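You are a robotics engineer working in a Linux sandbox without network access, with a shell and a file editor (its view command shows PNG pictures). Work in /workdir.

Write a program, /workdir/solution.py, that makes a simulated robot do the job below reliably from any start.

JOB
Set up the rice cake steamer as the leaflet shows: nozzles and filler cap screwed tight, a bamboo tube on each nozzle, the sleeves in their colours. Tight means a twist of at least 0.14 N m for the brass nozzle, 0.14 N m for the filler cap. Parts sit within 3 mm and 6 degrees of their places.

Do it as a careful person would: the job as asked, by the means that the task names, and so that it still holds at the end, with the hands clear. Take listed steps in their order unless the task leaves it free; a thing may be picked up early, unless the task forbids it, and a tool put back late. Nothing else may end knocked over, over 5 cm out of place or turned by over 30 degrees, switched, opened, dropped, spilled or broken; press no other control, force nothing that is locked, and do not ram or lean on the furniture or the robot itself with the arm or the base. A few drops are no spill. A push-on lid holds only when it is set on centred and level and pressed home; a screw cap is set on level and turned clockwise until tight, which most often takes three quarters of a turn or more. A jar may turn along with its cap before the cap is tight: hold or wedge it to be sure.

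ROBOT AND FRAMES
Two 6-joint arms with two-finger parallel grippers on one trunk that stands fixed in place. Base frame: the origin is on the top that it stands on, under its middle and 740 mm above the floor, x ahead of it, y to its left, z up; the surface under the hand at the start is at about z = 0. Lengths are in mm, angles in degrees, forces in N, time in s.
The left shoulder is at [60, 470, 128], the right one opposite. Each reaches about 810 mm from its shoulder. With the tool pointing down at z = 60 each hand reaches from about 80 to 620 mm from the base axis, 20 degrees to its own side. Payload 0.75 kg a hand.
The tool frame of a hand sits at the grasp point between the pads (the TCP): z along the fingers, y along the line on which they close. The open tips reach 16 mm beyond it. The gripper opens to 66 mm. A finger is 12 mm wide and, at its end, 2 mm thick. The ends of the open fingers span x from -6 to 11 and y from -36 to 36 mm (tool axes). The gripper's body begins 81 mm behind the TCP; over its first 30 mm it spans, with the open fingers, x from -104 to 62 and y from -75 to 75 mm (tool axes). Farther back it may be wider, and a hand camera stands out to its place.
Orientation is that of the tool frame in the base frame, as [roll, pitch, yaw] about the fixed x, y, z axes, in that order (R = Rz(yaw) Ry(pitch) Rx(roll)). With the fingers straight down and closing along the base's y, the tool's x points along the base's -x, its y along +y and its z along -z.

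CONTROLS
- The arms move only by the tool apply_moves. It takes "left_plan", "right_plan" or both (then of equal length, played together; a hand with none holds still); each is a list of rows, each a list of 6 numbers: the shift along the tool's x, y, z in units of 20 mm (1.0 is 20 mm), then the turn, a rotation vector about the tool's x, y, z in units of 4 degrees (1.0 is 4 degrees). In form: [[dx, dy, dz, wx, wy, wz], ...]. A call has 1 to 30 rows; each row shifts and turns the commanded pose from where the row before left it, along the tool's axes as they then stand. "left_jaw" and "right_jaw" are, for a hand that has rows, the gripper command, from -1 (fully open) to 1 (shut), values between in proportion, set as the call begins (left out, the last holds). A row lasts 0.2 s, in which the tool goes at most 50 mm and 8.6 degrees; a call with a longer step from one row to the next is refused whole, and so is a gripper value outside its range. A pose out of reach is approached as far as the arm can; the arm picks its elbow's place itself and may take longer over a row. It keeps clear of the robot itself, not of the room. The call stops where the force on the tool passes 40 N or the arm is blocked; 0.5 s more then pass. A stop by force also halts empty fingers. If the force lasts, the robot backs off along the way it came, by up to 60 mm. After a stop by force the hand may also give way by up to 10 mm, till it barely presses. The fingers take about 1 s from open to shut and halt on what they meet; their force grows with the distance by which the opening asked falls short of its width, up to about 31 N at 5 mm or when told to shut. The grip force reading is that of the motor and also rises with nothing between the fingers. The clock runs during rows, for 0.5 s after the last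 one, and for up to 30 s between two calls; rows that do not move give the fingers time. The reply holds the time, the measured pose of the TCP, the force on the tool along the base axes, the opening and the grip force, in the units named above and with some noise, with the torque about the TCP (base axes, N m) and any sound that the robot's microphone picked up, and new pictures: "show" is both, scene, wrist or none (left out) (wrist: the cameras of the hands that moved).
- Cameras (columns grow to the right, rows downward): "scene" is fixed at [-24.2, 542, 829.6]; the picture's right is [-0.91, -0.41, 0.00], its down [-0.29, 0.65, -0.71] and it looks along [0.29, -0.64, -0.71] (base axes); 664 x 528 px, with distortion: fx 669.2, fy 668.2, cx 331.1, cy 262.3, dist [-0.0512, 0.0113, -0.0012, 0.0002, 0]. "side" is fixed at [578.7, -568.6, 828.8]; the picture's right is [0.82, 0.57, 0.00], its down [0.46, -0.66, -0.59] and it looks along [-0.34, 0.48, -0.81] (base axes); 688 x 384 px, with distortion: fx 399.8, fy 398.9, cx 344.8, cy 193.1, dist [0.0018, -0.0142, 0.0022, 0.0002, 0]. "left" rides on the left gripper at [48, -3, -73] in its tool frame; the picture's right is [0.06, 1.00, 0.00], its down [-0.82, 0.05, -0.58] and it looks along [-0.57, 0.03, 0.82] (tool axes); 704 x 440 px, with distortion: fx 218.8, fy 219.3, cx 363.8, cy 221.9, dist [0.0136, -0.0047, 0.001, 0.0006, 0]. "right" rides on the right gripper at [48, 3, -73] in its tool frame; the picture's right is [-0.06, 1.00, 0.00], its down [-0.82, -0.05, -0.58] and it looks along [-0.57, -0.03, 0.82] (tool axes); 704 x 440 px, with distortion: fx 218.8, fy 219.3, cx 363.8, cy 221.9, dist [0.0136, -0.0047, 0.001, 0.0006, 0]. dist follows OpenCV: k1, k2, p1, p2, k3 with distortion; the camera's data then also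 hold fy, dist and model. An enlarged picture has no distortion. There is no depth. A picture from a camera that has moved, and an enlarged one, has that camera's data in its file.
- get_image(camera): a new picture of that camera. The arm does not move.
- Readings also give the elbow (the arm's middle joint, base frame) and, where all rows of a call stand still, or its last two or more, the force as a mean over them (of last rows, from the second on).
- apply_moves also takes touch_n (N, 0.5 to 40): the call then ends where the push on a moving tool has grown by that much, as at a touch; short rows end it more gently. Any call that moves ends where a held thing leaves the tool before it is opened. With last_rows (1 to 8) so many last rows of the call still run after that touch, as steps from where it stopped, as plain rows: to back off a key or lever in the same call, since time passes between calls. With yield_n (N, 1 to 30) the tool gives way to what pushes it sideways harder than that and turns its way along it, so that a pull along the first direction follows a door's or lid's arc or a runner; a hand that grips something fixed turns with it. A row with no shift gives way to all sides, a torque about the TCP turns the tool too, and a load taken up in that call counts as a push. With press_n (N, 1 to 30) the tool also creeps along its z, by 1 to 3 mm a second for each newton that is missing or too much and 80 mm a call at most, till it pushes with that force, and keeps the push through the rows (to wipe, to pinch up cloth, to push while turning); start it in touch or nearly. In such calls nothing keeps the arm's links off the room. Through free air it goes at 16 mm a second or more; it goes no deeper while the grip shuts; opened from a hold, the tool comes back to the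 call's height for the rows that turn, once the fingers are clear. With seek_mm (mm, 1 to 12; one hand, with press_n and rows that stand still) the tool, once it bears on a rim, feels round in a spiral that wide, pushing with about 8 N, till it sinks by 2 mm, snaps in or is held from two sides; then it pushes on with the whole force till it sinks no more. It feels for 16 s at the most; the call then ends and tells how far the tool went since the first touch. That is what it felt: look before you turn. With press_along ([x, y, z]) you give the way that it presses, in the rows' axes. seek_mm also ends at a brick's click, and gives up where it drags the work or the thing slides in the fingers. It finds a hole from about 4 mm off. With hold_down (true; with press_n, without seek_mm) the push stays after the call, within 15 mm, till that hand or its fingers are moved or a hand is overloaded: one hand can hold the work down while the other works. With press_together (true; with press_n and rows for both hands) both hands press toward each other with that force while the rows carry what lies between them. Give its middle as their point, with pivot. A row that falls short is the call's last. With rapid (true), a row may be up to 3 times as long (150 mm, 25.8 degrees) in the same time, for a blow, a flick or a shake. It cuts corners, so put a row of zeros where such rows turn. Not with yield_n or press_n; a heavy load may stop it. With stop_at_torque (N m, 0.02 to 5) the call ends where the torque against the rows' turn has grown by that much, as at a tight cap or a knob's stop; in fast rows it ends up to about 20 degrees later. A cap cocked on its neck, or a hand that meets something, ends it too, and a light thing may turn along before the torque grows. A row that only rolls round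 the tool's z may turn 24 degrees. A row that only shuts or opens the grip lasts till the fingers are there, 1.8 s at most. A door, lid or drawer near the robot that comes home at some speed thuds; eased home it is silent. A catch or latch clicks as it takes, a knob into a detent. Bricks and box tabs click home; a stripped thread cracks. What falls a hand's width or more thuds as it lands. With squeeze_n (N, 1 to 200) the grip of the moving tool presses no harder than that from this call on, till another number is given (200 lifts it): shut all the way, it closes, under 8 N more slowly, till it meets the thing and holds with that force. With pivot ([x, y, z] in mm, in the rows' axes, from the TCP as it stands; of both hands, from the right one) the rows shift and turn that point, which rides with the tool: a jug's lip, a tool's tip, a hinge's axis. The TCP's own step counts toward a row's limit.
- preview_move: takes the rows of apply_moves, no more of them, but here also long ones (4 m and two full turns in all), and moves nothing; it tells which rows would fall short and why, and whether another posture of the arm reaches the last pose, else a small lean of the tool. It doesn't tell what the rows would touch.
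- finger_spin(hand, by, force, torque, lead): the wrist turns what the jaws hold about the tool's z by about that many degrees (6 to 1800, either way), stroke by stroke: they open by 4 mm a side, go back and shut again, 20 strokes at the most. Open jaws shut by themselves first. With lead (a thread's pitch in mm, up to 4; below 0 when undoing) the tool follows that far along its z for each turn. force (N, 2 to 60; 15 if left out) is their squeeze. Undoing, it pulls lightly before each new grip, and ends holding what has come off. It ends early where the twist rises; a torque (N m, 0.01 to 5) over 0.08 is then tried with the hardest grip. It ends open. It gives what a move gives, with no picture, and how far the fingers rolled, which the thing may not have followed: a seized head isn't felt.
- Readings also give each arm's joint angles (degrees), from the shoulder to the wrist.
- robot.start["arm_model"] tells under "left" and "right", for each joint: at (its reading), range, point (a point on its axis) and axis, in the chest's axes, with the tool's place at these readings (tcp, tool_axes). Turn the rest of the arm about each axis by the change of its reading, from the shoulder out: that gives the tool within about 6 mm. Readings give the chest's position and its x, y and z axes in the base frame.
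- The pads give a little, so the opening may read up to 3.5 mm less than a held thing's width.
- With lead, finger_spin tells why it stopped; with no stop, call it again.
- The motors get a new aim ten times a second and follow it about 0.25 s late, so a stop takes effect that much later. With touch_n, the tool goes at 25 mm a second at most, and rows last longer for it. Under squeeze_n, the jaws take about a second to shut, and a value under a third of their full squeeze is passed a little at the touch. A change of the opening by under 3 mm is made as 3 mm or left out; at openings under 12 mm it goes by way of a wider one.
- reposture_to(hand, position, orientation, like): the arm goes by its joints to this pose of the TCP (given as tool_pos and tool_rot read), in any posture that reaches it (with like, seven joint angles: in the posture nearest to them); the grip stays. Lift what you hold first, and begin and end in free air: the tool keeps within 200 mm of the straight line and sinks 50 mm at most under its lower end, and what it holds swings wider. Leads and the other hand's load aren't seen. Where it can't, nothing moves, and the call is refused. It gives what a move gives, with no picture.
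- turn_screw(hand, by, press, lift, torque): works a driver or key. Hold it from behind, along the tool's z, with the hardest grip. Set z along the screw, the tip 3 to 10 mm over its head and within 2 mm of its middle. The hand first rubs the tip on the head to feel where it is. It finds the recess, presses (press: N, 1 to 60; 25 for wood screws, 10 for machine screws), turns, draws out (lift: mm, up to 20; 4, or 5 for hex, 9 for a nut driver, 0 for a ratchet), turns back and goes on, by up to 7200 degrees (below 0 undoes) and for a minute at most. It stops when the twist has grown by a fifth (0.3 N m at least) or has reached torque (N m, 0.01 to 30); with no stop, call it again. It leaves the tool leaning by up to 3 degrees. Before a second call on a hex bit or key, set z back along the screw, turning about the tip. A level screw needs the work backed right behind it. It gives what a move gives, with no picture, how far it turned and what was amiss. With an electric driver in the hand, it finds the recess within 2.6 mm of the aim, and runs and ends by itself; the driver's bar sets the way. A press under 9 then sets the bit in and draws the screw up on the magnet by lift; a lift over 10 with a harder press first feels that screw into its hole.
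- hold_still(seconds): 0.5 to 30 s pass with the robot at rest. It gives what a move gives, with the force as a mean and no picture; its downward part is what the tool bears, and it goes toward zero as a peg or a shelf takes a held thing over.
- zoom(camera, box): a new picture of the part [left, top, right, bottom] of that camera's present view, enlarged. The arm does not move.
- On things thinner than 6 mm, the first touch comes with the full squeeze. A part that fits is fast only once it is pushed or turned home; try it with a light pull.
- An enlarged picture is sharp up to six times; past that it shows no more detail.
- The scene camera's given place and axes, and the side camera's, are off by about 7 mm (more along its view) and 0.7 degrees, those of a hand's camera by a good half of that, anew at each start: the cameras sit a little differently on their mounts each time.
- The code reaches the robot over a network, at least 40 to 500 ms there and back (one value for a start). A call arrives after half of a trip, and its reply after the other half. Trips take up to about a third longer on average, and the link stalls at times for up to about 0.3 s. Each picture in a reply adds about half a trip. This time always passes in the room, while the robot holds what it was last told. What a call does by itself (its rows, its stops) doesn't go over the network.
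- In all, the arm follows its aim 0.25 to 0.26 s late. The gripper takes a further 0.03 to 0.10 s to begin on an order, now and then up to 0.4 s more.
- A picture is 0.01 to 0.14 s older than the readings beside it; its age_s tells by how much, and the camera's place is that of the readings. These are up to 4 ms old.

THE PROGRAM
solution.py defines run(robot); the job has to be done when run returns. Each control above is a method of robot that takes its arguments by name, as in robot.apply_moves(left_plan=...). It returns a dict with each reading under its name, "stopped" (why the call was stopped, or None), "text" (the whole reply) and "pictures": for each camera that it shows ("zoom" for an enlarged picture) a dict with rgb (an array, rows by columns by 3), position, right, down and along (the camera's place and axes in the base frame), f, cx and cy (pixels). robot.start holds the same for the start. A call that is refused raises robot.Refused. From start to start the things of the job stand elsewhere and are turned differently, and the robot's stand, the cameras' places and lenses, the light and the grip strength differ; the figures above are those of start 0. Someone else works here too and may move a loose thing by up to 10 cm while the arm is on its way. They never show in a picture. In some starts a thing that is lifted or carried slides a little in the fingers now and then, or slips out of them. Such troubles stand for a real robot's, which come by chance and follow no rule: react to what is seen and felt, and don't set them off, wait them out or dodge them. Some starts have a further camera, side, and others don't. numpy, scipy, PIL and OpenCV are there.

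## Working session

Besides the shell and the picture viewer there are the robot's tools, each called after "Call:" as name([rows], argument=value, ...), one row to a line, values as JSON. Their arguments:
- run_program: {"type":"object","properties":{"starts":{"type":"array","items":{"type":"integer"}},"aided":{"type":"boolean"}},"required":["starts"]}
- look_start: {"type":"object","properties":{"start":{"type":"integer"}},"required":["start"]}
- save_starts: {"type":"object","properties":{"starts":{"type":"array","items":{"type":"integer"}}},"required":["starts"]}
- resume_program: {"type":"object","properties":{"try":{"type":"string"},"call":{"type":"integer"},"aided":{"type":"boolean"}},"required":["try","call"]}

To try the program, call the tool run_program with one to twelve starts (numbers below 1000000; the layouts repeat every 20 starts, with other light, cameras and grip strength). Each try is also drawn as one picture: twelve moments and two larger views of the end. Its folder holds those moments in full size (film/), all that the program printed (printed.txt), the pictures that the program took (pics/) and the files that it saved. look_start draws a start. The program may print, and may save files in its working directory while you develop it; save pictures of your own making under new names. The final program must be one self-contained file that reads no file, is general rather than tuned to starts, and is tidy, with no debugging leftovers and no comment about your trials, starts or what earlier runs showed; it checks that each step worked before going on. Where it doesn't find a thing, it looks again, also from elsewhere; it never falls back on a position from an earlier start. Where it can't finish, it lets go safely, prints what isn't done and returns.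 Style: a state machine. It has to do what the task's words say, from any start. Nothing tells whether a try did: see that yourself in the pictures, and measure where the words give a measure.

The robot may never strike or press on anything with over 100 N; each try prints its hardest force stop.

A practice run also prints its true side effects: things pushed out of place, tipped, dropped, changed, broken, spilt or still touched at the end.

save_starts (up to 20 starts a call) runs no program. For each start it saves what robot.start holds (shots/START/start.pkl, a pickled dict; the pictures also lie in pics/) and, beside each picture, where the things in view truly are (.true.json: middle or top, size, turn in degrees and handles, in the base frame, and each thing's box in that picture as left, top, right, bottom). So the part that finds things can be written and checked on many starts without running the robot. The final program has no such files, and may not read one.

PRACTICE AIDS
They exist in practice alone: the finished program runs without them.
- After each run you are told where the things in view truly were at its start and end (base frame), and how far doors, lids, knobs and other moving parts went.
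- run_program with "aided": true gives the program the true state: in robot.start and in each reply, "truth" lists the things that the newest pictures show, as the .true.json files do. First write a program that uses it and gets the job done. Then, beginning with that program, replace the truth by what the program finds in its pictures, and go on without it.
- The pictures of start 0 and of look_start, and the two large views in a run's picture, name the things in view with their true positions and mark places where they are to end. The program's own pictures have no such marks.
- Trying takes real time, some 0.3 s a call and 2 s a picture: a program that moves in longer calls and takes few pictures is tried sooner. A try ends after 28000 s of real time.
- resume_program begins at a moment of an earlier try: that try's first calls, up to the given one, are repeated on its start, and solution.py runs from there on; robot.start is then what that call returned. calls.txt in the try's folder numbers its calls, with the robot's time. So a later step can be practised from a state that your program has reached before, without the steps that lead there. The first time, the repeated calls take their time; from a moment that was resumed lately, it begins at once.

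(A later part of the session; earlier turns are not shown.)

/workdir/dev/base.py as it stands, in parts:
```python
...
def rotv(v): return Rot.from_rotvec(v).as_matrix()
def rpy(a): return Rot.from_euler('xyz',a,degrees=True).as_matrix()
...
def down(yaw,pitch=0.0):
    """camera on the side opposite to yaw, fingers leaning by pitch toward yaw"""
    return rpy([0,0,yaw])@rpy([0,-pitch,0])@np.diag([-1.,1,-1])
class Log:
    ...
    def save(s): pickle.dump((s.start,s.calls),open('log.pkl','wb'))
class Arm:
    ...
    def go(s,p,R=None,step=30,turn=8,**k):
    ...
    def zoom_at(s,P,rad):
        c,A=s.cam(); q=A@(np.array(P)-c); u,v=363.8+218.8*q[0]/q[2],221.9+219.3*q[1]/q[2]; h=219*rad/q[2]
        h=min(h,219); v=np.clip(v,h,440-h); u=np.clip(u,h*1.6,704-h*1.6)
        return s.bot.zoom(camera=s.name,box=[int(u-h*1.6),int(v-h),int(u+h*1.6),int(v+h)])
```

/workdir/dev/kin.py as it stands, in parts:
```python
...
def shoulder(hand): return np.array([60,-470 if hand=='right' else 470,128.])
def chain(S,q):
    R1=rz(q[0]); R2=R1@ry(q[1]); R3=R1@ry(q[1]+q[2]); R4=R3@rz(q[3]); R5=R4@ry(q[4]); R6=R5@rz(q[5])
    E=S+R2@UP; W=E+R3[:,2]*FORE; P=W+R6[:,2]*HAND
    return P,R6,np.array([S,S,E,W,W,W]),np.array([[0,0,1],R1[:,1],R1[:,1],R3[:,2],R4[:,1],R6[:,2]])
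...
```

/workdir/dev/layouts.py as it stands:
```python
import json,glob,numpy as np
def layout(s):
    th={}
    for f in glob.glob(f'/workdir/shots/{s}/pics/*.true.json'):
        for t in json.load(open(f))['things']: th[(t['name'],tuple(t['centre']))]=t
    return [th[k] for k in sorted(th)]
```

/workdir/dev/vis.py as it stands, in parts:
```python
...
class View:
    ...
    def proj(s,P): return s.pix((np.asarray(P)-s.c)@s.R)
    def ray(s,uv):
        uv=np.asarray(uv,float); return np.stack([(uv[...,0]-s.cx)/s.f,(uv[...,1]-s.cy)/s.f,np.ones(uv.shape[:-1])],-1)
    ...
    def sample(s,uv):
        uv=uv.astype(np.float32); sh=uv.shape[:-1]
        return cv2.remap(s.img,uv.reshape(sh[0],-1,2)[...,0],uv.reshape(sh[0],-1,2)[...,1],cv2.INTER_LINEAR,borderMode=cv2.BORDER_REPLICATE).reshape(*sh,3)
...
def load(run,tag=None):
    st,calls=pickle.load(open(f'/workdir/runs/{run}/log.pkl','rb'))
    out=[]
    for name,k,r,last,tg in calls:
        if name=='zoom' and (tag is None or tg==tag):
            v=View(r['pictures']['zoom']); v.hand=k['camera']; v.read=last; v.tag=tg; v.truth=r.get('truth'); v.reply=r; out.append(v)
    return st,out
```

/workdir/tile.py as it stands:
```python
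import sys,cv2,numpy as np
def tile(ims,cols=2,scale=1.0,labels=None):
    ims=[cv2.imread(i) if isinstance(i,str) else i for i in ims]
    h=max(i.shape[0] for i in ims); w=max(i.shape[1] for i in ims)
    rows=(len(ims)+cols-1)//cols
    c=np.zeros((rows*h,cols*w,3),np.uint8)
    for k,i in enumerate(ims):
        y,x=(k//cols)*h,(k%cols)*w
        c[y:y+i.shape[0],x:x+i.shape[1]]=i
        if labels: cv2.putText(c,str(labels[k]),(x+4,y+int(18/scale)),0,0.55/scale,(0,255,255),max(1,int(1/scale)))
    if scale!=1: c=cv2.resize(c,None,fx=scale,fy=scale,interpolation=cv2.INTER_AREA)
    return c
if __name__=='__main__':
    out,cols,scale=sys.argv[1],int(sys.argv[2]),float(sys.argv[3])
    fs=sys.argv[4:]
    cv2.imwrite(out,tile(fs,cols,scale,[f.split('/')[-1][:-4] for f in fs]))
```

View /workdir/start0/pics/000_scene.png

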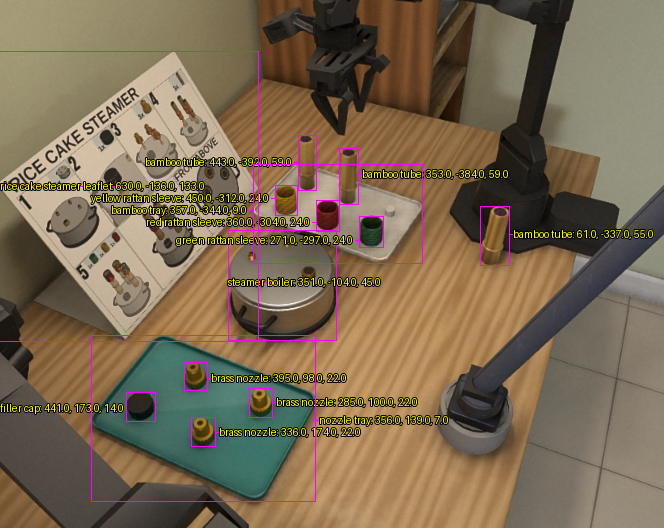

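```bash
cd /workdir && python3 tile.py v/a.png 2 1 start0/pics/000_left.png start0/pics/000_right.png start0/pics/000_side.png && ls runs/002_start0/pics runs/004_start10/pics | head -80 && python3 -c "
import sys; sys.path.insert(0,'dev')
from layouts import *
for s in range(20):
    L=layout(s); print(s,' '.join('%s(%d,%d,%d)'%(''.join(w[0] for w in t['name'].split()),*t['centre']) for t in L))
print(layout(0)[0])
"
```

```text
runs/002_start0/pics:
000_left.json
000_left.png
000_right.json
000_right.png
000_scene.json
000_scene.png
000_side.json
000_side.png
001_zoom.json
001_zoom.png
002_zoom.json
002_zoom.png
003_zoom.json
003_zoom.png
004_zoom.json
004_zoom.png
005_zoom.json
005_zoom.png
006_zoom.json
006_zoom.png
007_zoom.json
007_zoom.png
008_zoom.json
008_zoom.png
009_zoom.json
009_zoom.png
010_zoom.json
010_zoom.png
011_zoom.json
011_zoom.png

runs/004_start10/pics:
000_left.json
000_left.png
000_right.json
000_right.png
000_scene.json
000_scene.png
000_side.json
000_side.png
004_zoom.json
004_zoom.png
006_zoom.json
006_zoom.png
008_zoom.json
008_zoom.png
011_zoom.json
011_zoom.png
015_zoom.json
015_zoom.png
018_zoom.json
018_zoom.png
020_zoom.json
020_zoom.png
023_zoom.json
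023_zoom.png
025_zoom.json
025_zoom.png
027_zoom.json
027_zoom.png
030_zoom.json
030_zoom.png
032_zoom.json
032_zoom.png
037_zoom.json
037_zoom.png
039_zoom.json
039_zoom.png
044_zoom.json
044_zoom.png
046_zoom.json
046_zoom.png
051_zoom.json
051_zoom.png
056_zoom.json
056_zoom.png
058_zoom.json
058_zoom.png
062_zoom.json
0 bt(357,-344,9) bt(61,-337,55) bt(353,-384,59) bt(443,-392,59) bn(285,100,22) bn(336,174,22) bn(395,98,22) fc(441,173,14) grs(271,-297,24) nt(356,139,7) rrs(360,-304,24) rcsl(630,-136,133) sb(351,-104,45) yrs(450,-312,24)
1 bt(322,-301,9) bt(142,-340,55) bt(324,-341,59) bt(414,-335,59) bn(223,180,22) bn(288,242,22) bn(330,156,22) fc(390,219,14) grs(132,-236,20) nt(300,204,7) rrs(320,-261,24) rcsl(580,-55,133) sb(305,-51,45) yrs(409,-255,24)
2 bt(314,-198,9) bt(218,-267,59) bt(314,-238,59) bt(404,-237,59) bn(210,265,22) bn(268,335,22) bn(320,254,22) fc(372,323,14) grs(134,-279,20) nt(284,298,7) rrs(313,-158,24) rcsl(567,-7,133) sb(266,55,45) yrs(403,-157,24)
3 bt(256,-253,9) bt(198,-281,59) bt(257,-293,59) bt(347,-290,59) bn(168,209,22) bn(224,279,22) bn(277,199,22) fc(329,270,14) grs(56,-234,20) nt(241,243,7) rrs(255,-213,24) rcsl(531,22,133) sb(248,-5,45) yrs(345,-210,24)
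4 bt(270,-237,9) bt(94,-315,55) bt(267,-277,59) bt(357,-283,59) bn(156,232,22) bn(218,297,22) bn(264,212,22) fc(321,278,14) grs(85,-230,20) nt(232,259,7) rrs(273,-197,24) rcsl(539,39,133) sb(199,-7,45) yrs(362,-203,24)
5 bt(355,-290,9) bt(283,-288,59) bt(355,-330,59) bt(445,-330,59) bn(261,171,22) bn(326,234,22) bn(369,149,22) fc(429,213,14) grs(191,-248,20) nt(338,196,7) rrs(355,-250,24) rcsl(616,-48,133) sb(316,-59,45) yrs(445,-250,24)
6 bt(294,-285,9) bt(228,-315,59) bt(294,-325,59) bt(384,-326,59) bn(228,153,22) bn(287,220,22) bn(337,138,22) fc(391,206,14) grs(134,-263,20) nt(302,183,7) rrs(294,-245,24) rcsl(579,-26,133) sb(262,-60,45) yrs(384,-246,24)
7 bt(358,-297,9) bt(296,-293,59) bt(359,-337,59) bt(449,-336,59) bn(263,171,22) bn(322,239,22) bn(372,156,22) fc(427,224,14) grs(182,-331,20) nt(338,201,7) rrs(358,-257,24) rcsl(630,-6,133) sb(382,-54,45) yrs(448,-256,24)
8 bt(368,-202,9) bt(116,-159,55) bt(371,-242,59) bt(461,-236,59) bn(278,239,22) bn(332,311,22) bn(388,233,22) fc(437,305,14) grs(157,-243,20) nt(350,275,7) rrs(366,-162,24) rcsl(640,38,133) sb(342,61,45) yrs(456,-156,24)
9 bt(255,-240,9) bt(82,-310,55) bt(255,-280,59) bt(345,-280,59) bn(185,185,22) bn(240,257,22) bn(294,178,22) fc(344,249,14) grs(90,-231,20) nt(257,220,7) rrs(255,-200,24) rcsl(520,-77,133) sb(203,-16,45) yrs(345,-200,24)
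10 bt(255,-240,9) bt(184,-296,59) bt(255,-280,59) bt(345,-280,59) bn(187,188,22) bn(221,272,22) bn(295,210,22) fc(324,292,14) grs(85,-212,20) nt(248,241,7) rrs(255,-200,24) rcsl(530,14,133) sb(229,-6,45) yrs(345,-200,24)
11 bt(353,-228,9) bt(263,-268,59) bt(353,-268,59) bt(443,-268,59) bn(262,189,22) bn(312,264,22) bn(372,189,22) fc(417,264,14) grs(125,-274,20) nt(332,229,7) rrs(353,-188,24) rcsl(620,-3,133) sb(331,-6,45) yrs(443,-188,24)
12 bt(351,-180,9) bt(196,-280,55) bt(352,-220,59) bt(442,-217,59) bn(278,271,22) bn(339,337,22) bn(386,254,22) fc(443,321,14) grs(274,-144,24) nt(353,300,7) rrs(349,-140,24) rcsl(630,57,133) sb(323,69,45) yrs(439,-137,24)
13 bt(363,-201,9) bt(181,-251,55) bt(363,-241,59) bt(453,-241,59) bn(271,267,22) bn(327,337,22) bn(381,258,22) fc(432,329,14) grs(256,-174,24) nt(344,301,7) rrs(363,-161,24) rcsl(640,19,133) sb(334,40,45) yrs(453,-161,24)
14 bt(305,-240,9) bt(247,-200,59) bt(305,-280,59) bt(395,-280,59) bn(229,207,22) bn(279,282,22) bn(339,206,22) fc(384,281,14) grs(132,-265,20) nt(299,247,7) rrs(305,-200,24) rcsl(584,34,133) sb(285,-1,45) yrs(395,-200,24)
15 bt(305,-290,9) bt(63,-253,55) bt(305,-330,59) bt(395,-330,59) bn(221,154,22) bn(278,224,22) bn(330,143,22) fc(382,213,14) grs(223,-272,24) nt(295,187,7) rrs(305,-250,24) rcsl(588,-75,133) sb(300,-66,45) yrs(395,-250,24)
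16 bt(255,-247,9) bt(-57,-195,55) bt(256,-287,59) bt(346,-285,59) bn(162,200,22) bn(228,262,22) bn(270,175,22) fc(330,238,14) grs(170,-286,24) nt(240,223,7) rrs(254,-207,24) rcsl(539,-47,133) sb(258,-13,45) yrs(343,-205,24)
17 bt(217,-247,9) bt(34,-323,55) bt(217,-287,59) bt(307,-286,59) bn(131,217,22) bn(187,287,22) bn(240,207,22) fc(292,278,14) grs(133,-219,24) nt(204,251,7) rrs(216,-207,24) rcsl(482,12,133) sb(213,3,45) yrs(306,-206,24)
18 bt(367,-305,9) bt(183,-266,55) bt(367,-345,59) bt(457,-345,59) bn(262,163,22) bn(314,237,22) bn(372,160,22) fc(419,234,14) grs(277,-264,24) nt(333,201,7) rrs(367,-265,24) rcsl(622,-35,133) sb(315,-58,45) yrs(457,-265,24)
19 bt(320,-254,9) bt(78,-193,55) bt(318,-294,59) bt(408,-299,59) bn(223,208,22) bn(280,278,22) bn(332,198,22) fc(384,268,14) grs(52,-263,20) nt(296,241,7) rrs(321,-215,24) rcsl(582,-11,133) sb(288,-3,45) yrs(411,-219,24)
{'name': 'bamboo tray', 'centre': [357.0, -344.0, 9.0], 'size': [180.0, 280.0, 18.0], 'yaw': -95.0, 'tilt': 0, 'foot_top_z': [0.0, 18.0], 'box': [-8, 130, 8, 160]}
```

View /workdir/v/a.png

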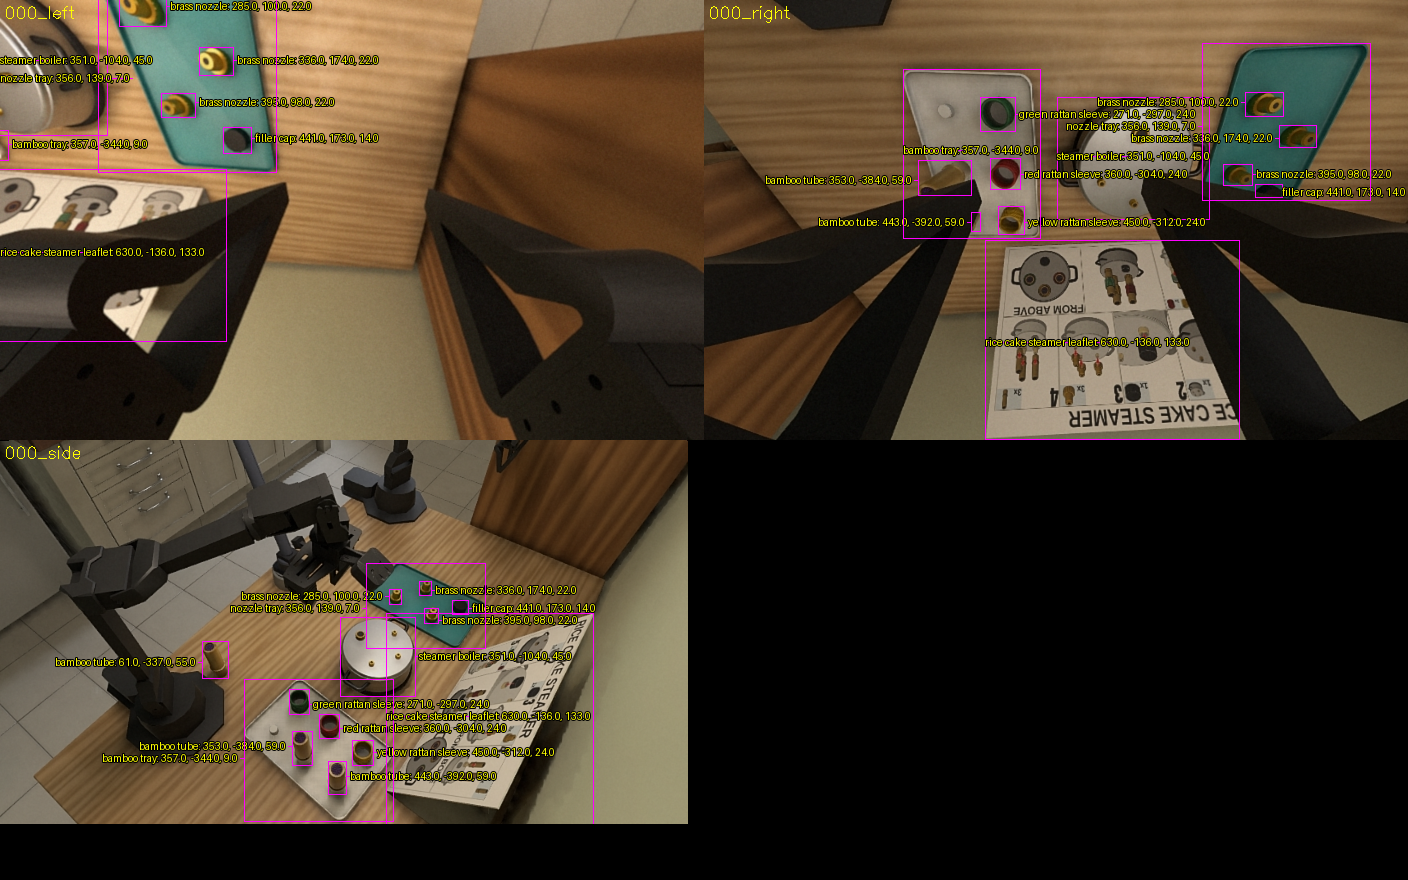

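```bash
cd /workdir && cat > dev/lag.py <<'E'
import sys; sys.path.insert(0,'/workdir/dev')
from base import *; from kin import *
np.set_printoptions(precision=2,suppress=True,linewidth=200)
for run in ['005_start3','005_start9','005_start17','005_start6']:
    st,calls=pickle.load(open(f'/workdir/runs/{run}/log.pkl','rb'))
    for h in('left','right'):
        S=shoulder(h); p,R=np.array(st[h+'_tool_pos']),rpy(st[h+'_tool_rot']); rows=[]
        for name,k,r,_,_ in calls:
            if name!='apply_moves' or h+'_plan' not in k: continue
            qs=[ik(S,p,R)]
            for row in k[h+'_plan']:
                p=p+R@np.array(row[:3])*20; R=R@rotv(np.radians(np.array(row[3:])*4)); qs.append(ik(S,p,R))
            if r['stopped']: print('stopped'); break
            q=ik(S,np.array(r[h+'_tool_pos']),rpy(r[h+'_tool_rot']))
            P,Rt,pts,ax=chain(S,q)
            rows.append((np.degrees(qs[-1]-q),np.degrees(qs[-1]-qs[-2]),[np.cross(pts[3]-pts[j],[0,0,-1])@ax[j] if j<3 else np.cross(P-pts[j],[0,0,-1])@ax[j] for j in range(6)]))
        lag,v,g=map(np.array,zip(*rows))
        print(run,h)
        for j in range(6):
            m=abs(v[:,j])>.7
            A=np.c_[np.sign(v[m,j]),np.ones(m.sum()),g[m,j]/300*(j in(1,2,4)),v[m,j]]
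            x=np.linalg.lstsq(A,lag[m,j],rcond=None)[0]; print('  j',j,'n',m.sum(),'band,const,grav,vel',x,'rms %.3f'%np.std(A@x-lag[m,j]))
print(r['text'])
E
python3 dev/lag.py
```

```text
005_start3 left
  j 0 n 28 band,const,grav,vel [ 0.03  0.11  0.   -0.03] rms 0.255
  j 1 n 26 band,const,grav,vel [ 0.41  0.54 -0.34  0.02] rms 0.213
  j 2 n 25 band,const,grav,vel [ 0.58 -8.82  8.44 -0.  ] rms 0.260
  j 3 n 24 band,const,grav,vel [-0.14 -0.12  0.    0.06] rms 0.286
  j 4 n 26 band,const,grav,vel [ 0.32  0.27  0.24 -0.  ] rms 0.201
  j 5 n 26 band,const,grav,vel [ 0.36  0.11  0.   -0.04] rms 0.309
005_start3 right
  j 0 n 24 band,const,grav,vel [ 0.16 -0.02  0.   -0.02] rms 0.270
  j 1 n 23 band,const,grav,vel [ 0.64  1.18 -0.98  0.01] rms 0.226
  j 2 n 24 band,const,grav,vel [  0.51  15.53 -16.     0.01] rms 0.398
  j 3 n 22 band,const,grav,vel [0.26 0.16 0.   0.  ] rms 0.284
  j 4 n 25 band,const,grav,vel [ 0.3  -0.02  0.72  0.02] rms 0.282
  j 5 n 26 band,const,grav,vel [ 0.33  0.02  0.   -0.02] rms 0.295
005_start9 left
  j 0 n 25 band,const,grav,vel [-0.01 -0.16  0.    0.01] rms 0.150
  j 1 n 23 band,const,grav,vel [ 0.42  1.44 -1.28  0.07] rms 0.127
  j 2 n 23 band,const,grav,vel [ 0.25 -4.01  3.82  0.05] rms 0.195
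  j 3 n 24 band,const,grav,vel [0.11 0.07 0.   0.03] rms 0.174
  j 4 n 23 band,const,grav,vel [0.27 0.04 0.06 0.01] rms 0.185
  j 5 n 27 band,const,grav,vel [ 0.1  -0.19  0.    0.02] rms 0.219
005_start9 right
  j 0 n 21 band,const,grav,vel [-0.17  0.24  0.    0.03] rms 0.216
  j 1 n 20 band,const,grav,vel [ 0.13  0.71 -0.57  0.07] rms 0.232
  j 2 n 24 band,const,grav,vel [ 0.48  6.49 -6.87  0.01] rms 0.238
  j 3 n 22 band,const,grav,vel [-0.2  -0.11  0.    0.11] rms 0.277
  j 4 n 25 band,const,grav,vel [ 0.4  -0.05  0.69 -0.  ] rms 0.188
  j 5 n 27 band,const,grav,vel [ 0.23  0.27  0.   -0.  ] rms 0.361
005_start17 left
  j 0 n 24 band,const,grav,vel [-0.13 -0.12  0.    0.06] rms 0.524
  j 1 n 26 band,const,grav,vel [ 0.36  1.29 -0.98  0.05] rms 0.222
  j 2 n 27 band,const,grav,vel [ 0.43  5.39 -5.82  0.01] rms 0.258
  j 3 n 23 band,const,grav,vel [0.32 0.13 0.   0.01] rms 0.404
  j 4 n 25 band,const,grav,vel [ 0.23  0.09 -0.78  0.01] rms 0.281
  j 5 n 25 band,const,grav,vel [-0.1  -0.08  0.    0.06] rms 0.663
005_start17 right
  j 0 n 23 band,const,grav,vel [0.05 0.12 0.   0.  ] rms 0.297
  j 1 n 27 band,const,grav,vel [ 0.4   1.37 -1.17  0.06] rms 0.174
  j 2 n 24 band,const,grav,vel [  0.36  10.3  -10.64   0.04] rms 0.322
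  j 3 n 25 band,const,grav,vel [0.06 0.11 0.   0.05] rms 0.357
  j 4 n 23 band,const,grav,vel [ 0.3   0.13 -0.41 -0.  ] rms 0.193
  j 5 n 27 band,const,grav,vel [0.2  0.19 0.   0.01] rms 0.382
005_start6 left
  j 0 n 22 band,const,grav,vel [-0.1 -0.2  0.  -0. ] rms 0.279
  j 1 n 26 band,const,grav,vel [ 0.61  1.29 -1.04  0.01] rms 0.230
  j 2 n 27 band,const,grav,vel [ 0.47  6.04 -6.31  0.  ] rms 0.334
  j 3 n 23 band,const,grav,vel [-0.1   0.13  0.    0.09] rms 0.323
  j 4 n 24 band,const,grav,vel [ 0.23 -0.21  1.12  0.04] rms 0.240
  j 5 n 27 band,const,grav,vel [ 0.06 -0.28  0.    0.01] rms 0.327
005_start6 right
  j 0 n 21 band,const,grav,vel [-0.16  0.02  0.    0.05] rms 0.238
  j 1 n 23 band,const,grav,vel [ 0.54  1.3  -1.11  0.03] rms 0.120
  j 2 n 26 band,const,grav,vel [ 0.49  5.09 -5.5   0.01] rms 0.241
  j 3 n 18 band,const,grav,vel [-0.   -0.01  0.    0.06] rms 0.289
  j 4 n 25 band,const,grav,vel [0.06 0.07 0.01 0.04] rms 0.207
  j 5 n 26 band,const,grav,vel [0.06 0.15 0.   0.02] rms 0.322
4.34 times; it has an f, cx and cy of its own
```

```bash
cd /workdir && python3 dev/fita.py | sed -n 1,18p; cat > dev/t1.py <<'E'
import sys; sys.path.insert(0,'/workdir/dev'); sys.path.insert(0,'/workdir')
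from vis import *; from tile import tile
ims=[]
for run in ['005_start3','005_start9','005_start17','005_start6']:
    st,vs=load(run,'fingers')
    for v in vs: ims.append(v.rgb[:,:,::-1])
cv2.imwrite('v/a.png',tile(ims,3,.62))
E
python3 dev/t1.py
```

```text
['yaw']
start3 l off [-0.16 -0.23  0.34  0.54 -0.34  0.04] cam [-1.15  3.01  2.68  0.12 -0.2  -0.16] ex [-0.3] med [0.19 0.25 0.33 0.09 0.04 0.05]
start3 r off [ 0.17  0.59 -0.33 -1.85  1.65  0.01] cam [ 1.18  2.31 -0.07  0.36  0.19  0.17] ex [-0.71] med [0.18 0.35 0.53 0.07 0.05 0.05]
start9 l off [-1.49 -0.52  0.61 -0.59 -4.89 -0.85] cam [-5.16 -4.48  7.8   0.34  0.03  0.14] ex [-1.82] med [0.39 0.4  0.92 0.03 0.07 0.02]
start9 r off [ 0.07 -0.3   0.51 -0.15 -0.69 -1.46] cam [-2.76  2.25  4.59 -0.26  0.41  0.25] ex [-0.53] med [0.1  0.15 0.18 0.08 0.04 0.02]
start17 l off [ 0.06  0.4  -0.3   1.49  1.83 -3.15] cam [-4.28  1.51  3.49  0.43 -0.21 -0.28] ex [0.32] med [0.39 0.27 0.57 0.06 0.04 0.05]
start17 r off [ 0.68  0.33 -0.09 -2.35  0.19 -1.63] cam [ 0.41  2.04 -1.77  0.39 -0.36 -0.43] ex [-0.2] med [0.2  0.29 0.28 0.02 0.03 0.04]
start6 l off [-0.52  0.38 -0.21  0.57 -0.57 -0.03] cam [-4.03 -1.34  4.82  0.03 -0.09 -0.07] ex [0.03] med [0.1  0.2  0.18 0.07 0.04 0.03]
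start6 r off [-0.33 -0.14  0.49  0.89 -0.5  -3.46] cam [-1.22  2.66  6.32 -0.21  0.22  0.05] ex [0.36] med [0.14 0.2  0.27 0.06 0.06 0.05]
['yaw', 'base', 'scale']
start3 l off [-0.06 -0.26  0.36  0.53 -0.32  0.05] cam [-0.19  2.48  1.89  0.12 -0.19 -0.15] ex [-0.03 -0.82  0.19 -0.21  0.32] med [0.22 0.29 0.22 0.09 0.04 0.05]
start3 r off [ 0.1   0.39 -0.12 -1.84  1.72  0.18] cam [ 2.67  3.18 -0.91  0.28  0.19  0.05] ex [ 0.79  2.11 -0.13 -0.86  0.28] med [0.19 0.11 0.28 0.07 0.09 0.06]
start9 l off [-1.53  0.   -0.09 -0.73 -4.76 -0.65] cam [-7.93 -1.8   8.65  0.43  0.02  0.11] ex [-2.13  6.23 -1.37 -2.07  0.21] med [0.33 0.25 0.14 0.06 0.04 0.03]
start9 r off [ 0.07 -0.31  0.41 -0.13 -0.61 -1.44] cam [-2.63  2.23  3.96 -0.24  0.41  0.24] ex [ 0.03 -0.15 -0.76 -0.52  0.17] med [0.09 0.13 0.12 0.07 0.04 0.02]
start17 l off [ 0.06  0.28 -0.43  1.56  2.15 -3.35] cam [-1.7   0.79  1.28  0.33 -0.22 -0.16] ex [ 0.99 -3.15 -2.21  0.35  0.21] med [0.12 0.16 0.1  0.05 0.03 0.03]
start17 r off [ 0.62  0.12  0.04 -2.34  0.3  -1.66] cam [ 1.56  2.69 -3.16  0.39 -0.43 -0.39] ex [ 0.51  1.79 -0.84 -0.3   0.31] med [0.11 0.11 0.14 0.03 0.03 0.04]
start6 l off [-0.49  0.39 -0.3   0.57 -0.53 -0.03] cam [-3.67 -1.44  4.17  0.04 -0.09 -0.07] ex [-0.21  0.43 -0.23  0.04  0.32] med [0.12 0.13 0.21 0.05 0.04 0.03]
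start6 r off [-0.36 -0.11  0.43  0.89 -0.49 -3.46] cam [-0.67  2.71  5.83 -0.21  0.22  0.05] ex [-0.27 -0.31  0.29  0.33  0.35] med [0.16 0.16 0.22 0.06 0.05 0.05]
```

View /workdir/v/a.png

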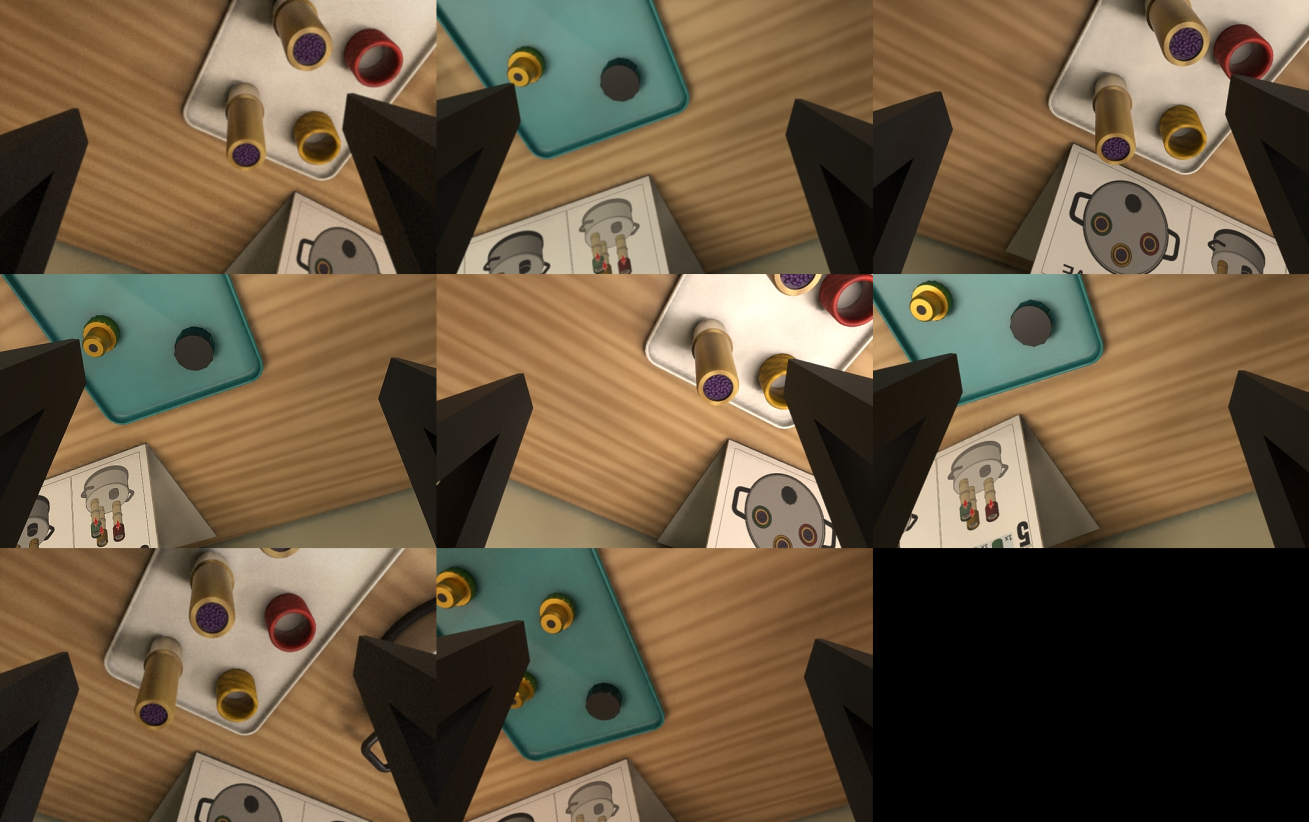

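```bash
cd /workdir && cat > dev/t2.py <<'E'
import sys; sys.path.insert(0,'/workdir/dev'); sys.path.insert(0,'/workdir')
from vis import *; from tile import tile
np.set_printoptions(precision=2,suppress=True,linewidth=200)
cam={'3l':[-0.19,2.48,1.89,0.12,-0.19,-0.15],'3r':[2.67,3.18,-0.91,0.28,0.19,0.05],'9l':[-7.93,-1.8,8.65,0.43,0.02,0.11],'9r':[-2.63,2.23,3.96,-0.24,0.41,0.24],'17l':[-1.7,0.79,1.28,0.33,-0.22,-0.16],'17r':[1.56,2.69,-3.16,0.39,-0.43,-0.39],'6l':[-3.67,-1.44,4.17,0.04,-0.09,-0.07],'6r':[-0.67,2.71,5.83,-0.21,0.22,0.05]}
# rough corners in the montage (scale .62): left top, left low, right top, right low
raw={'3r':(0,0,[79,108,88,141,348,93,343,130]),'3l':(1,0,[516,83,521,121,796,99,786,133]),'9r':(2,0,[941,91,952,128,1231,74,1225,115]),'9l':(0,1,[79,339,86,384,392,358,378,399]),'17r':(1,1,[524,373,533,407,789,360,784,396]),'17l':(2,1,[956,353,962,391,1239,370,1229,405]),'6r':(0,2,[67,652,79,689,359,635,353,675]),'6l':(1,2,[522,620,529,661,819,639,807,676])}
def line(v,a,b):
    u=np.linspace(.2,.8,25)[:,None]; P=a+(b-a)*u; d=(b-a)/np.linalg.norm(b-a); n=np.array([-d[1],d[0]]); s=np.arange(-6,6.1,.25)
    pr=v.sample(P[:,None]+n*s[None,:,None]); g=np.linalg.norm(pr[:,8:]-pr[:,:-8],axis=2); g=np.maximum(g-.6*g.max(1)[:,None],0); o=(g*s[4:-4]).sum(1)/g.sum(1)
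    Q=P+n*o[:,None]; l=cv2.fitLine(Q.astype(np.float32),cv2.DIST_HUBER,.3,.01,.01).ravel(); return np.cross([l[2],l[3],1],[l[2]+l[0],l[3]+l[1],1])
out={}
for run in ['3','9','17','6']:
    st,vs=load('005_start'+run,'fingers')
    for v in vs:
        k=run+v.hand[0]; cx,cy,p=raw[k]; p=(np.reshape(p,(4,2))/.62-[704*cx,442*cy]); C=[]
        for (a,b),sg in ((p[:2],-1),(p[2:],1)):
            d=(b-a)/np.linalg.norm(b-a); nn=np.array([d[1],-d[0]])*sg
            e1=(nn*np.cos(.0)+d*.55); e2=d*np.cos(.62)+nn*np.sin(.62)
            l0=line(v,a,b); l1=line(v,a,a+e1*45); l2=line(v,b,b+e2*45)
            for l in(l1,l2): x=np.cross(l0,l); C.append(x[:2]/x[2])
        C=np.array(C); P,R=np.array(v.read[v.hand+'_tool_pos']),rpy(v.read[v.hand+'_tool_rot'])
        c=R.T@(v.c-P); Rc=R.T@v.R; x=np.array(cam[k]); c2=c+x[:3]; Rc2=Rc@rotv(np.radians(x[3:]))
        d=v.ray(C)@Rc2.T; X=c2+d*((16-c2[2])/d[:,2])[:,None]
        print(k,v.read[v.hand+'_opening'],c,'|',X[:,:2].ravel(),np.abs(C-p).max().round(1))
        out[k]=(c,Rc,v.ray(C),x)
pickle.dump(out,open('dev/fingers.pkl','wb'))
E
python3 dev/t2.py
```

```text
3r 66.0 [ 47.53   2.62 -73.82] | [  7.89 -33.59  -2.64 -33.56   7.64  33.34  -2.65  33.19] 2.8
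3l 66.0 [ 48.03  -3.19 -74.31] | [  8.51 -33.45  -2.27 -33.26   9.47  33.62  -1.84  33.72] 8.0
9r 66.0 [ 47.44   2.98 -74.43] | [  8.65 -33.06  -2.5  -33.13   7.59  33.98  -2.77  33.85] 6.0
9l 66.0 [ 48.31  -2.98 -74.62] | [ 10.03 -33.66  -1.48 -33.51  10.11  33.52  -1.6   33.47] 12.1
17r 65.9 [ 47.86   3.6  -74.01] | [  9.85 -32.72  -1.94 -32.73   8.5   33.9   -1.74  33.73] 9.8
17l 65.9 [ 47.63  -2.43 -74.3 ] | [  8.08 -33.04  -2.78 -32.86   8.16  34.27  -2.8   34.31] 4.8
6r 66.1 [ 47.99   2.24 -74.24] | [  9.25 -33.75  -1.89 -33.77   8.24  33.3   -1.97  33.16] 7.1
6l 66.1 [ 47.82  -2.59 -74.39] | [  8.97 -33.23  -1.92 -33.12   9.6   33.95  -1.99  33.77] 11.0
```

```bash
cd /workdir && cat > solution.py <<'E'
import sys; sys.path.insert(0,'/workdir/dev')
from base import *
from kin import *
def run(robot):
    b=Log(robot); L,R=Arm(b,'left'),Arm(b,'right')
    try:
        R.go([260,-200,230],down(0))
        L.go([260,230,300],down(-90,45))
        for yaw,jaw in ((0,-1),(45,-1),(90,-1),(90,0),(90,1),(0,1),(-90,-1)):
            R.go([260,-200,230],down(yaw),jaw=jaw); b.hold_still(seconds=1)
            b.tag='hand'; L.zoom_at([260,-200,300],130)
            if yaw==90: b.tag='fingers'; b.zoom(camera='right',box=[240,130,480,280])
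    finally: b.save()
E
```

```text
(no output)
```

Call:
run_program(starts=[3])

```text
start 3: the program ran to its end; ended at 31 s after 26 calls; force stops 0; side effects: none; picture: runs/006_start3/film.png
truly, at the start (base frame, mm): steamer boiler middle [248.0, -5.0, 45.0], turned -92.0 degrees; bamboo tube middle [198.0, -281.0, 59.0], turned -129.0 degrees; red rattan sleeve middle [255.0, -213.0, 24.0], turned -88.0 degrees; bamboo tube middle [257.0, -293.0, 59.0], turned -88.0 degrees; yellow rattan sleeve middle [345.0, -210.0, 24.0], turned -88.0 degrees; bamboo tube middle [347.0, -290.0, 59.0], turned -88.0 degrees; green rattan sleeve middle [56.0, -234.0, 20.0], turned 63.0 degrees; brass nozzle middle [168.0, 209.0, 22.0], turned -95.0 degrees; brass nozzle middle [224.0, 279.0, 22.0], turned -95.0 degrees; brass nozzle middle [277.0, 199.0, 22.0], turned -95.0 degrees; filler cap middle [329.0, 270.0, 14.0], turned -95.0 degrees; rice cake steamer leaflet middle [531.0, 22.0, 133.0], turned -93.0 degrees; bamboo tray middle [256.0, -253.0, 9.0], turned -88.0 degrees; nozzle tray middle [241.0, 243.0, 7.0], turned -95.0 degrees
truly, at the end (base frame, mm): steamer boiler middle [248.0, -5.0, 45.0], turned -92.0 degrees; bamboo tube middle [198.0, -281.0, 59.0], turned -129.0 degrees; red rattan sleeve middle [255.0, -213.0, 24.0], turned -88.0 degrees; bamboo tube middle [257.0, -293.0, 59.0], turned -88.0 degrees; yellow rattan sleeve middle [345.0, -210.0, 24.0], turned -88.0 degrees; bamboo tube middle [347.0, -290.0, 59.0], turned -88.0 degrees; green rattan sleeve middle [56.0, -234.0, 20.0], turned 63.0 degrees; brass nozzle middle [168.0, 209.0, 22.0], turned -95.0 degrees; brass nozzle middle [224.0, 279.0, 22.0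], turned -95.0 degrees; brass nozzle middle [277.0, 199.0, 22.0], turned -95.0 degrees; filler cap middle [329.0, 270.0, 14.0], turned -95.0 degrees; bamboo tray middle [256.0, -253.0, 9.0], turned -88.0 degrees; nozzle tray middle [241.0, 243.0, 7.0], turned -95.0 degrees; rice cake steamer leaflet middle [531.0, 22.0, 133.0], turned -93.0 degrees
```

```bash
cd /workdir && cat > dev/t1.py <<'E'
import sys; sys.path.insert(0,'/workdir/dev'); sys.path.insert(0,'/workdir')
from vis import *; from tile import tile
st,vs=load('006_start3','hand')
st,fs=load('006_start3','fingers')
cv2.imwrite('v/a.png',tile([v.rgb[:,:,::-1][::-1,::-1] for v in vs]+[v.rgb[:,:,::-1] for v in fs[1:]],3,.7))
print([v.read['right_opening'] for v in fs])
E
python3 dev/t1.py
```

```text
[66.0, 32.9, 0.0]
```

View /workdir/v/a.png

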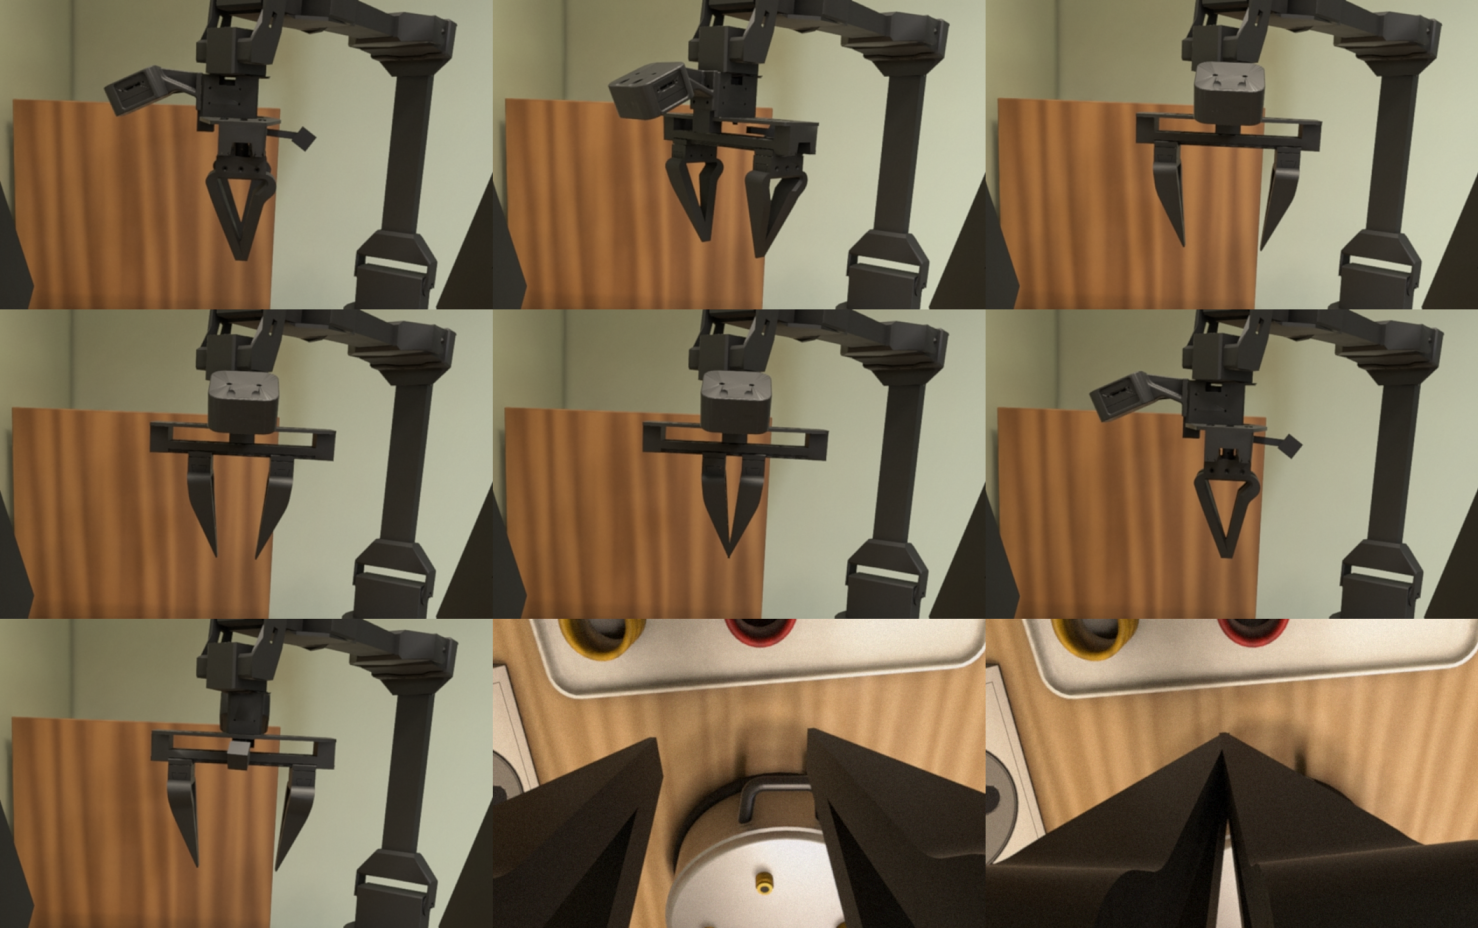

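```bash
cd /workdir && cat > dev/t1.py <<'E'
import sys; sys.path.insert(0,'/workdir/dev'); sys.path.insert(0,'/workdir')
from vis import *; from tile import tile
st,vs=load('006_start3','hand')
ims=[]
for i,ax in ((5,0),(4,1)):
    v=vs[i]; P,R=np.array(v.read['right_tool_pos']),rpy(v.read['right_tool_rot'])
    a,z=np.meshgrid(np.arange(-130,100,1/3),np.arange(-210,40,1/3))
    X=P+a[...,None]*R[:,ax]+z[...,None]*R[:,2]
    im=np.clip(v.sample(v.proj(X))*1.6,0,255).astype(np.uint8)[:,:,::-1].copy()
    for k in range(-120,100,20): cv2.line(im,((k+130)*3,0),((k+130)*3,750),(255,255,0),1); cv2.putText(im,str(k),((k+130)*3+2,12),0,.4,(0,0,255))
    for k in range(-200,40,20): cv2.line(im,(0,(k+210)*3),(690,(k+210)*3),(255,255,0),1); cv2.putText(im,str(k),(0,(k+210)*3-2),0,.4,(0,0,255))
    ims.append(im)
cv2.imwrite('v/a.png',tile(ims,2,1))
E
python3 dev/t1.py
```

```text
(no output)
```

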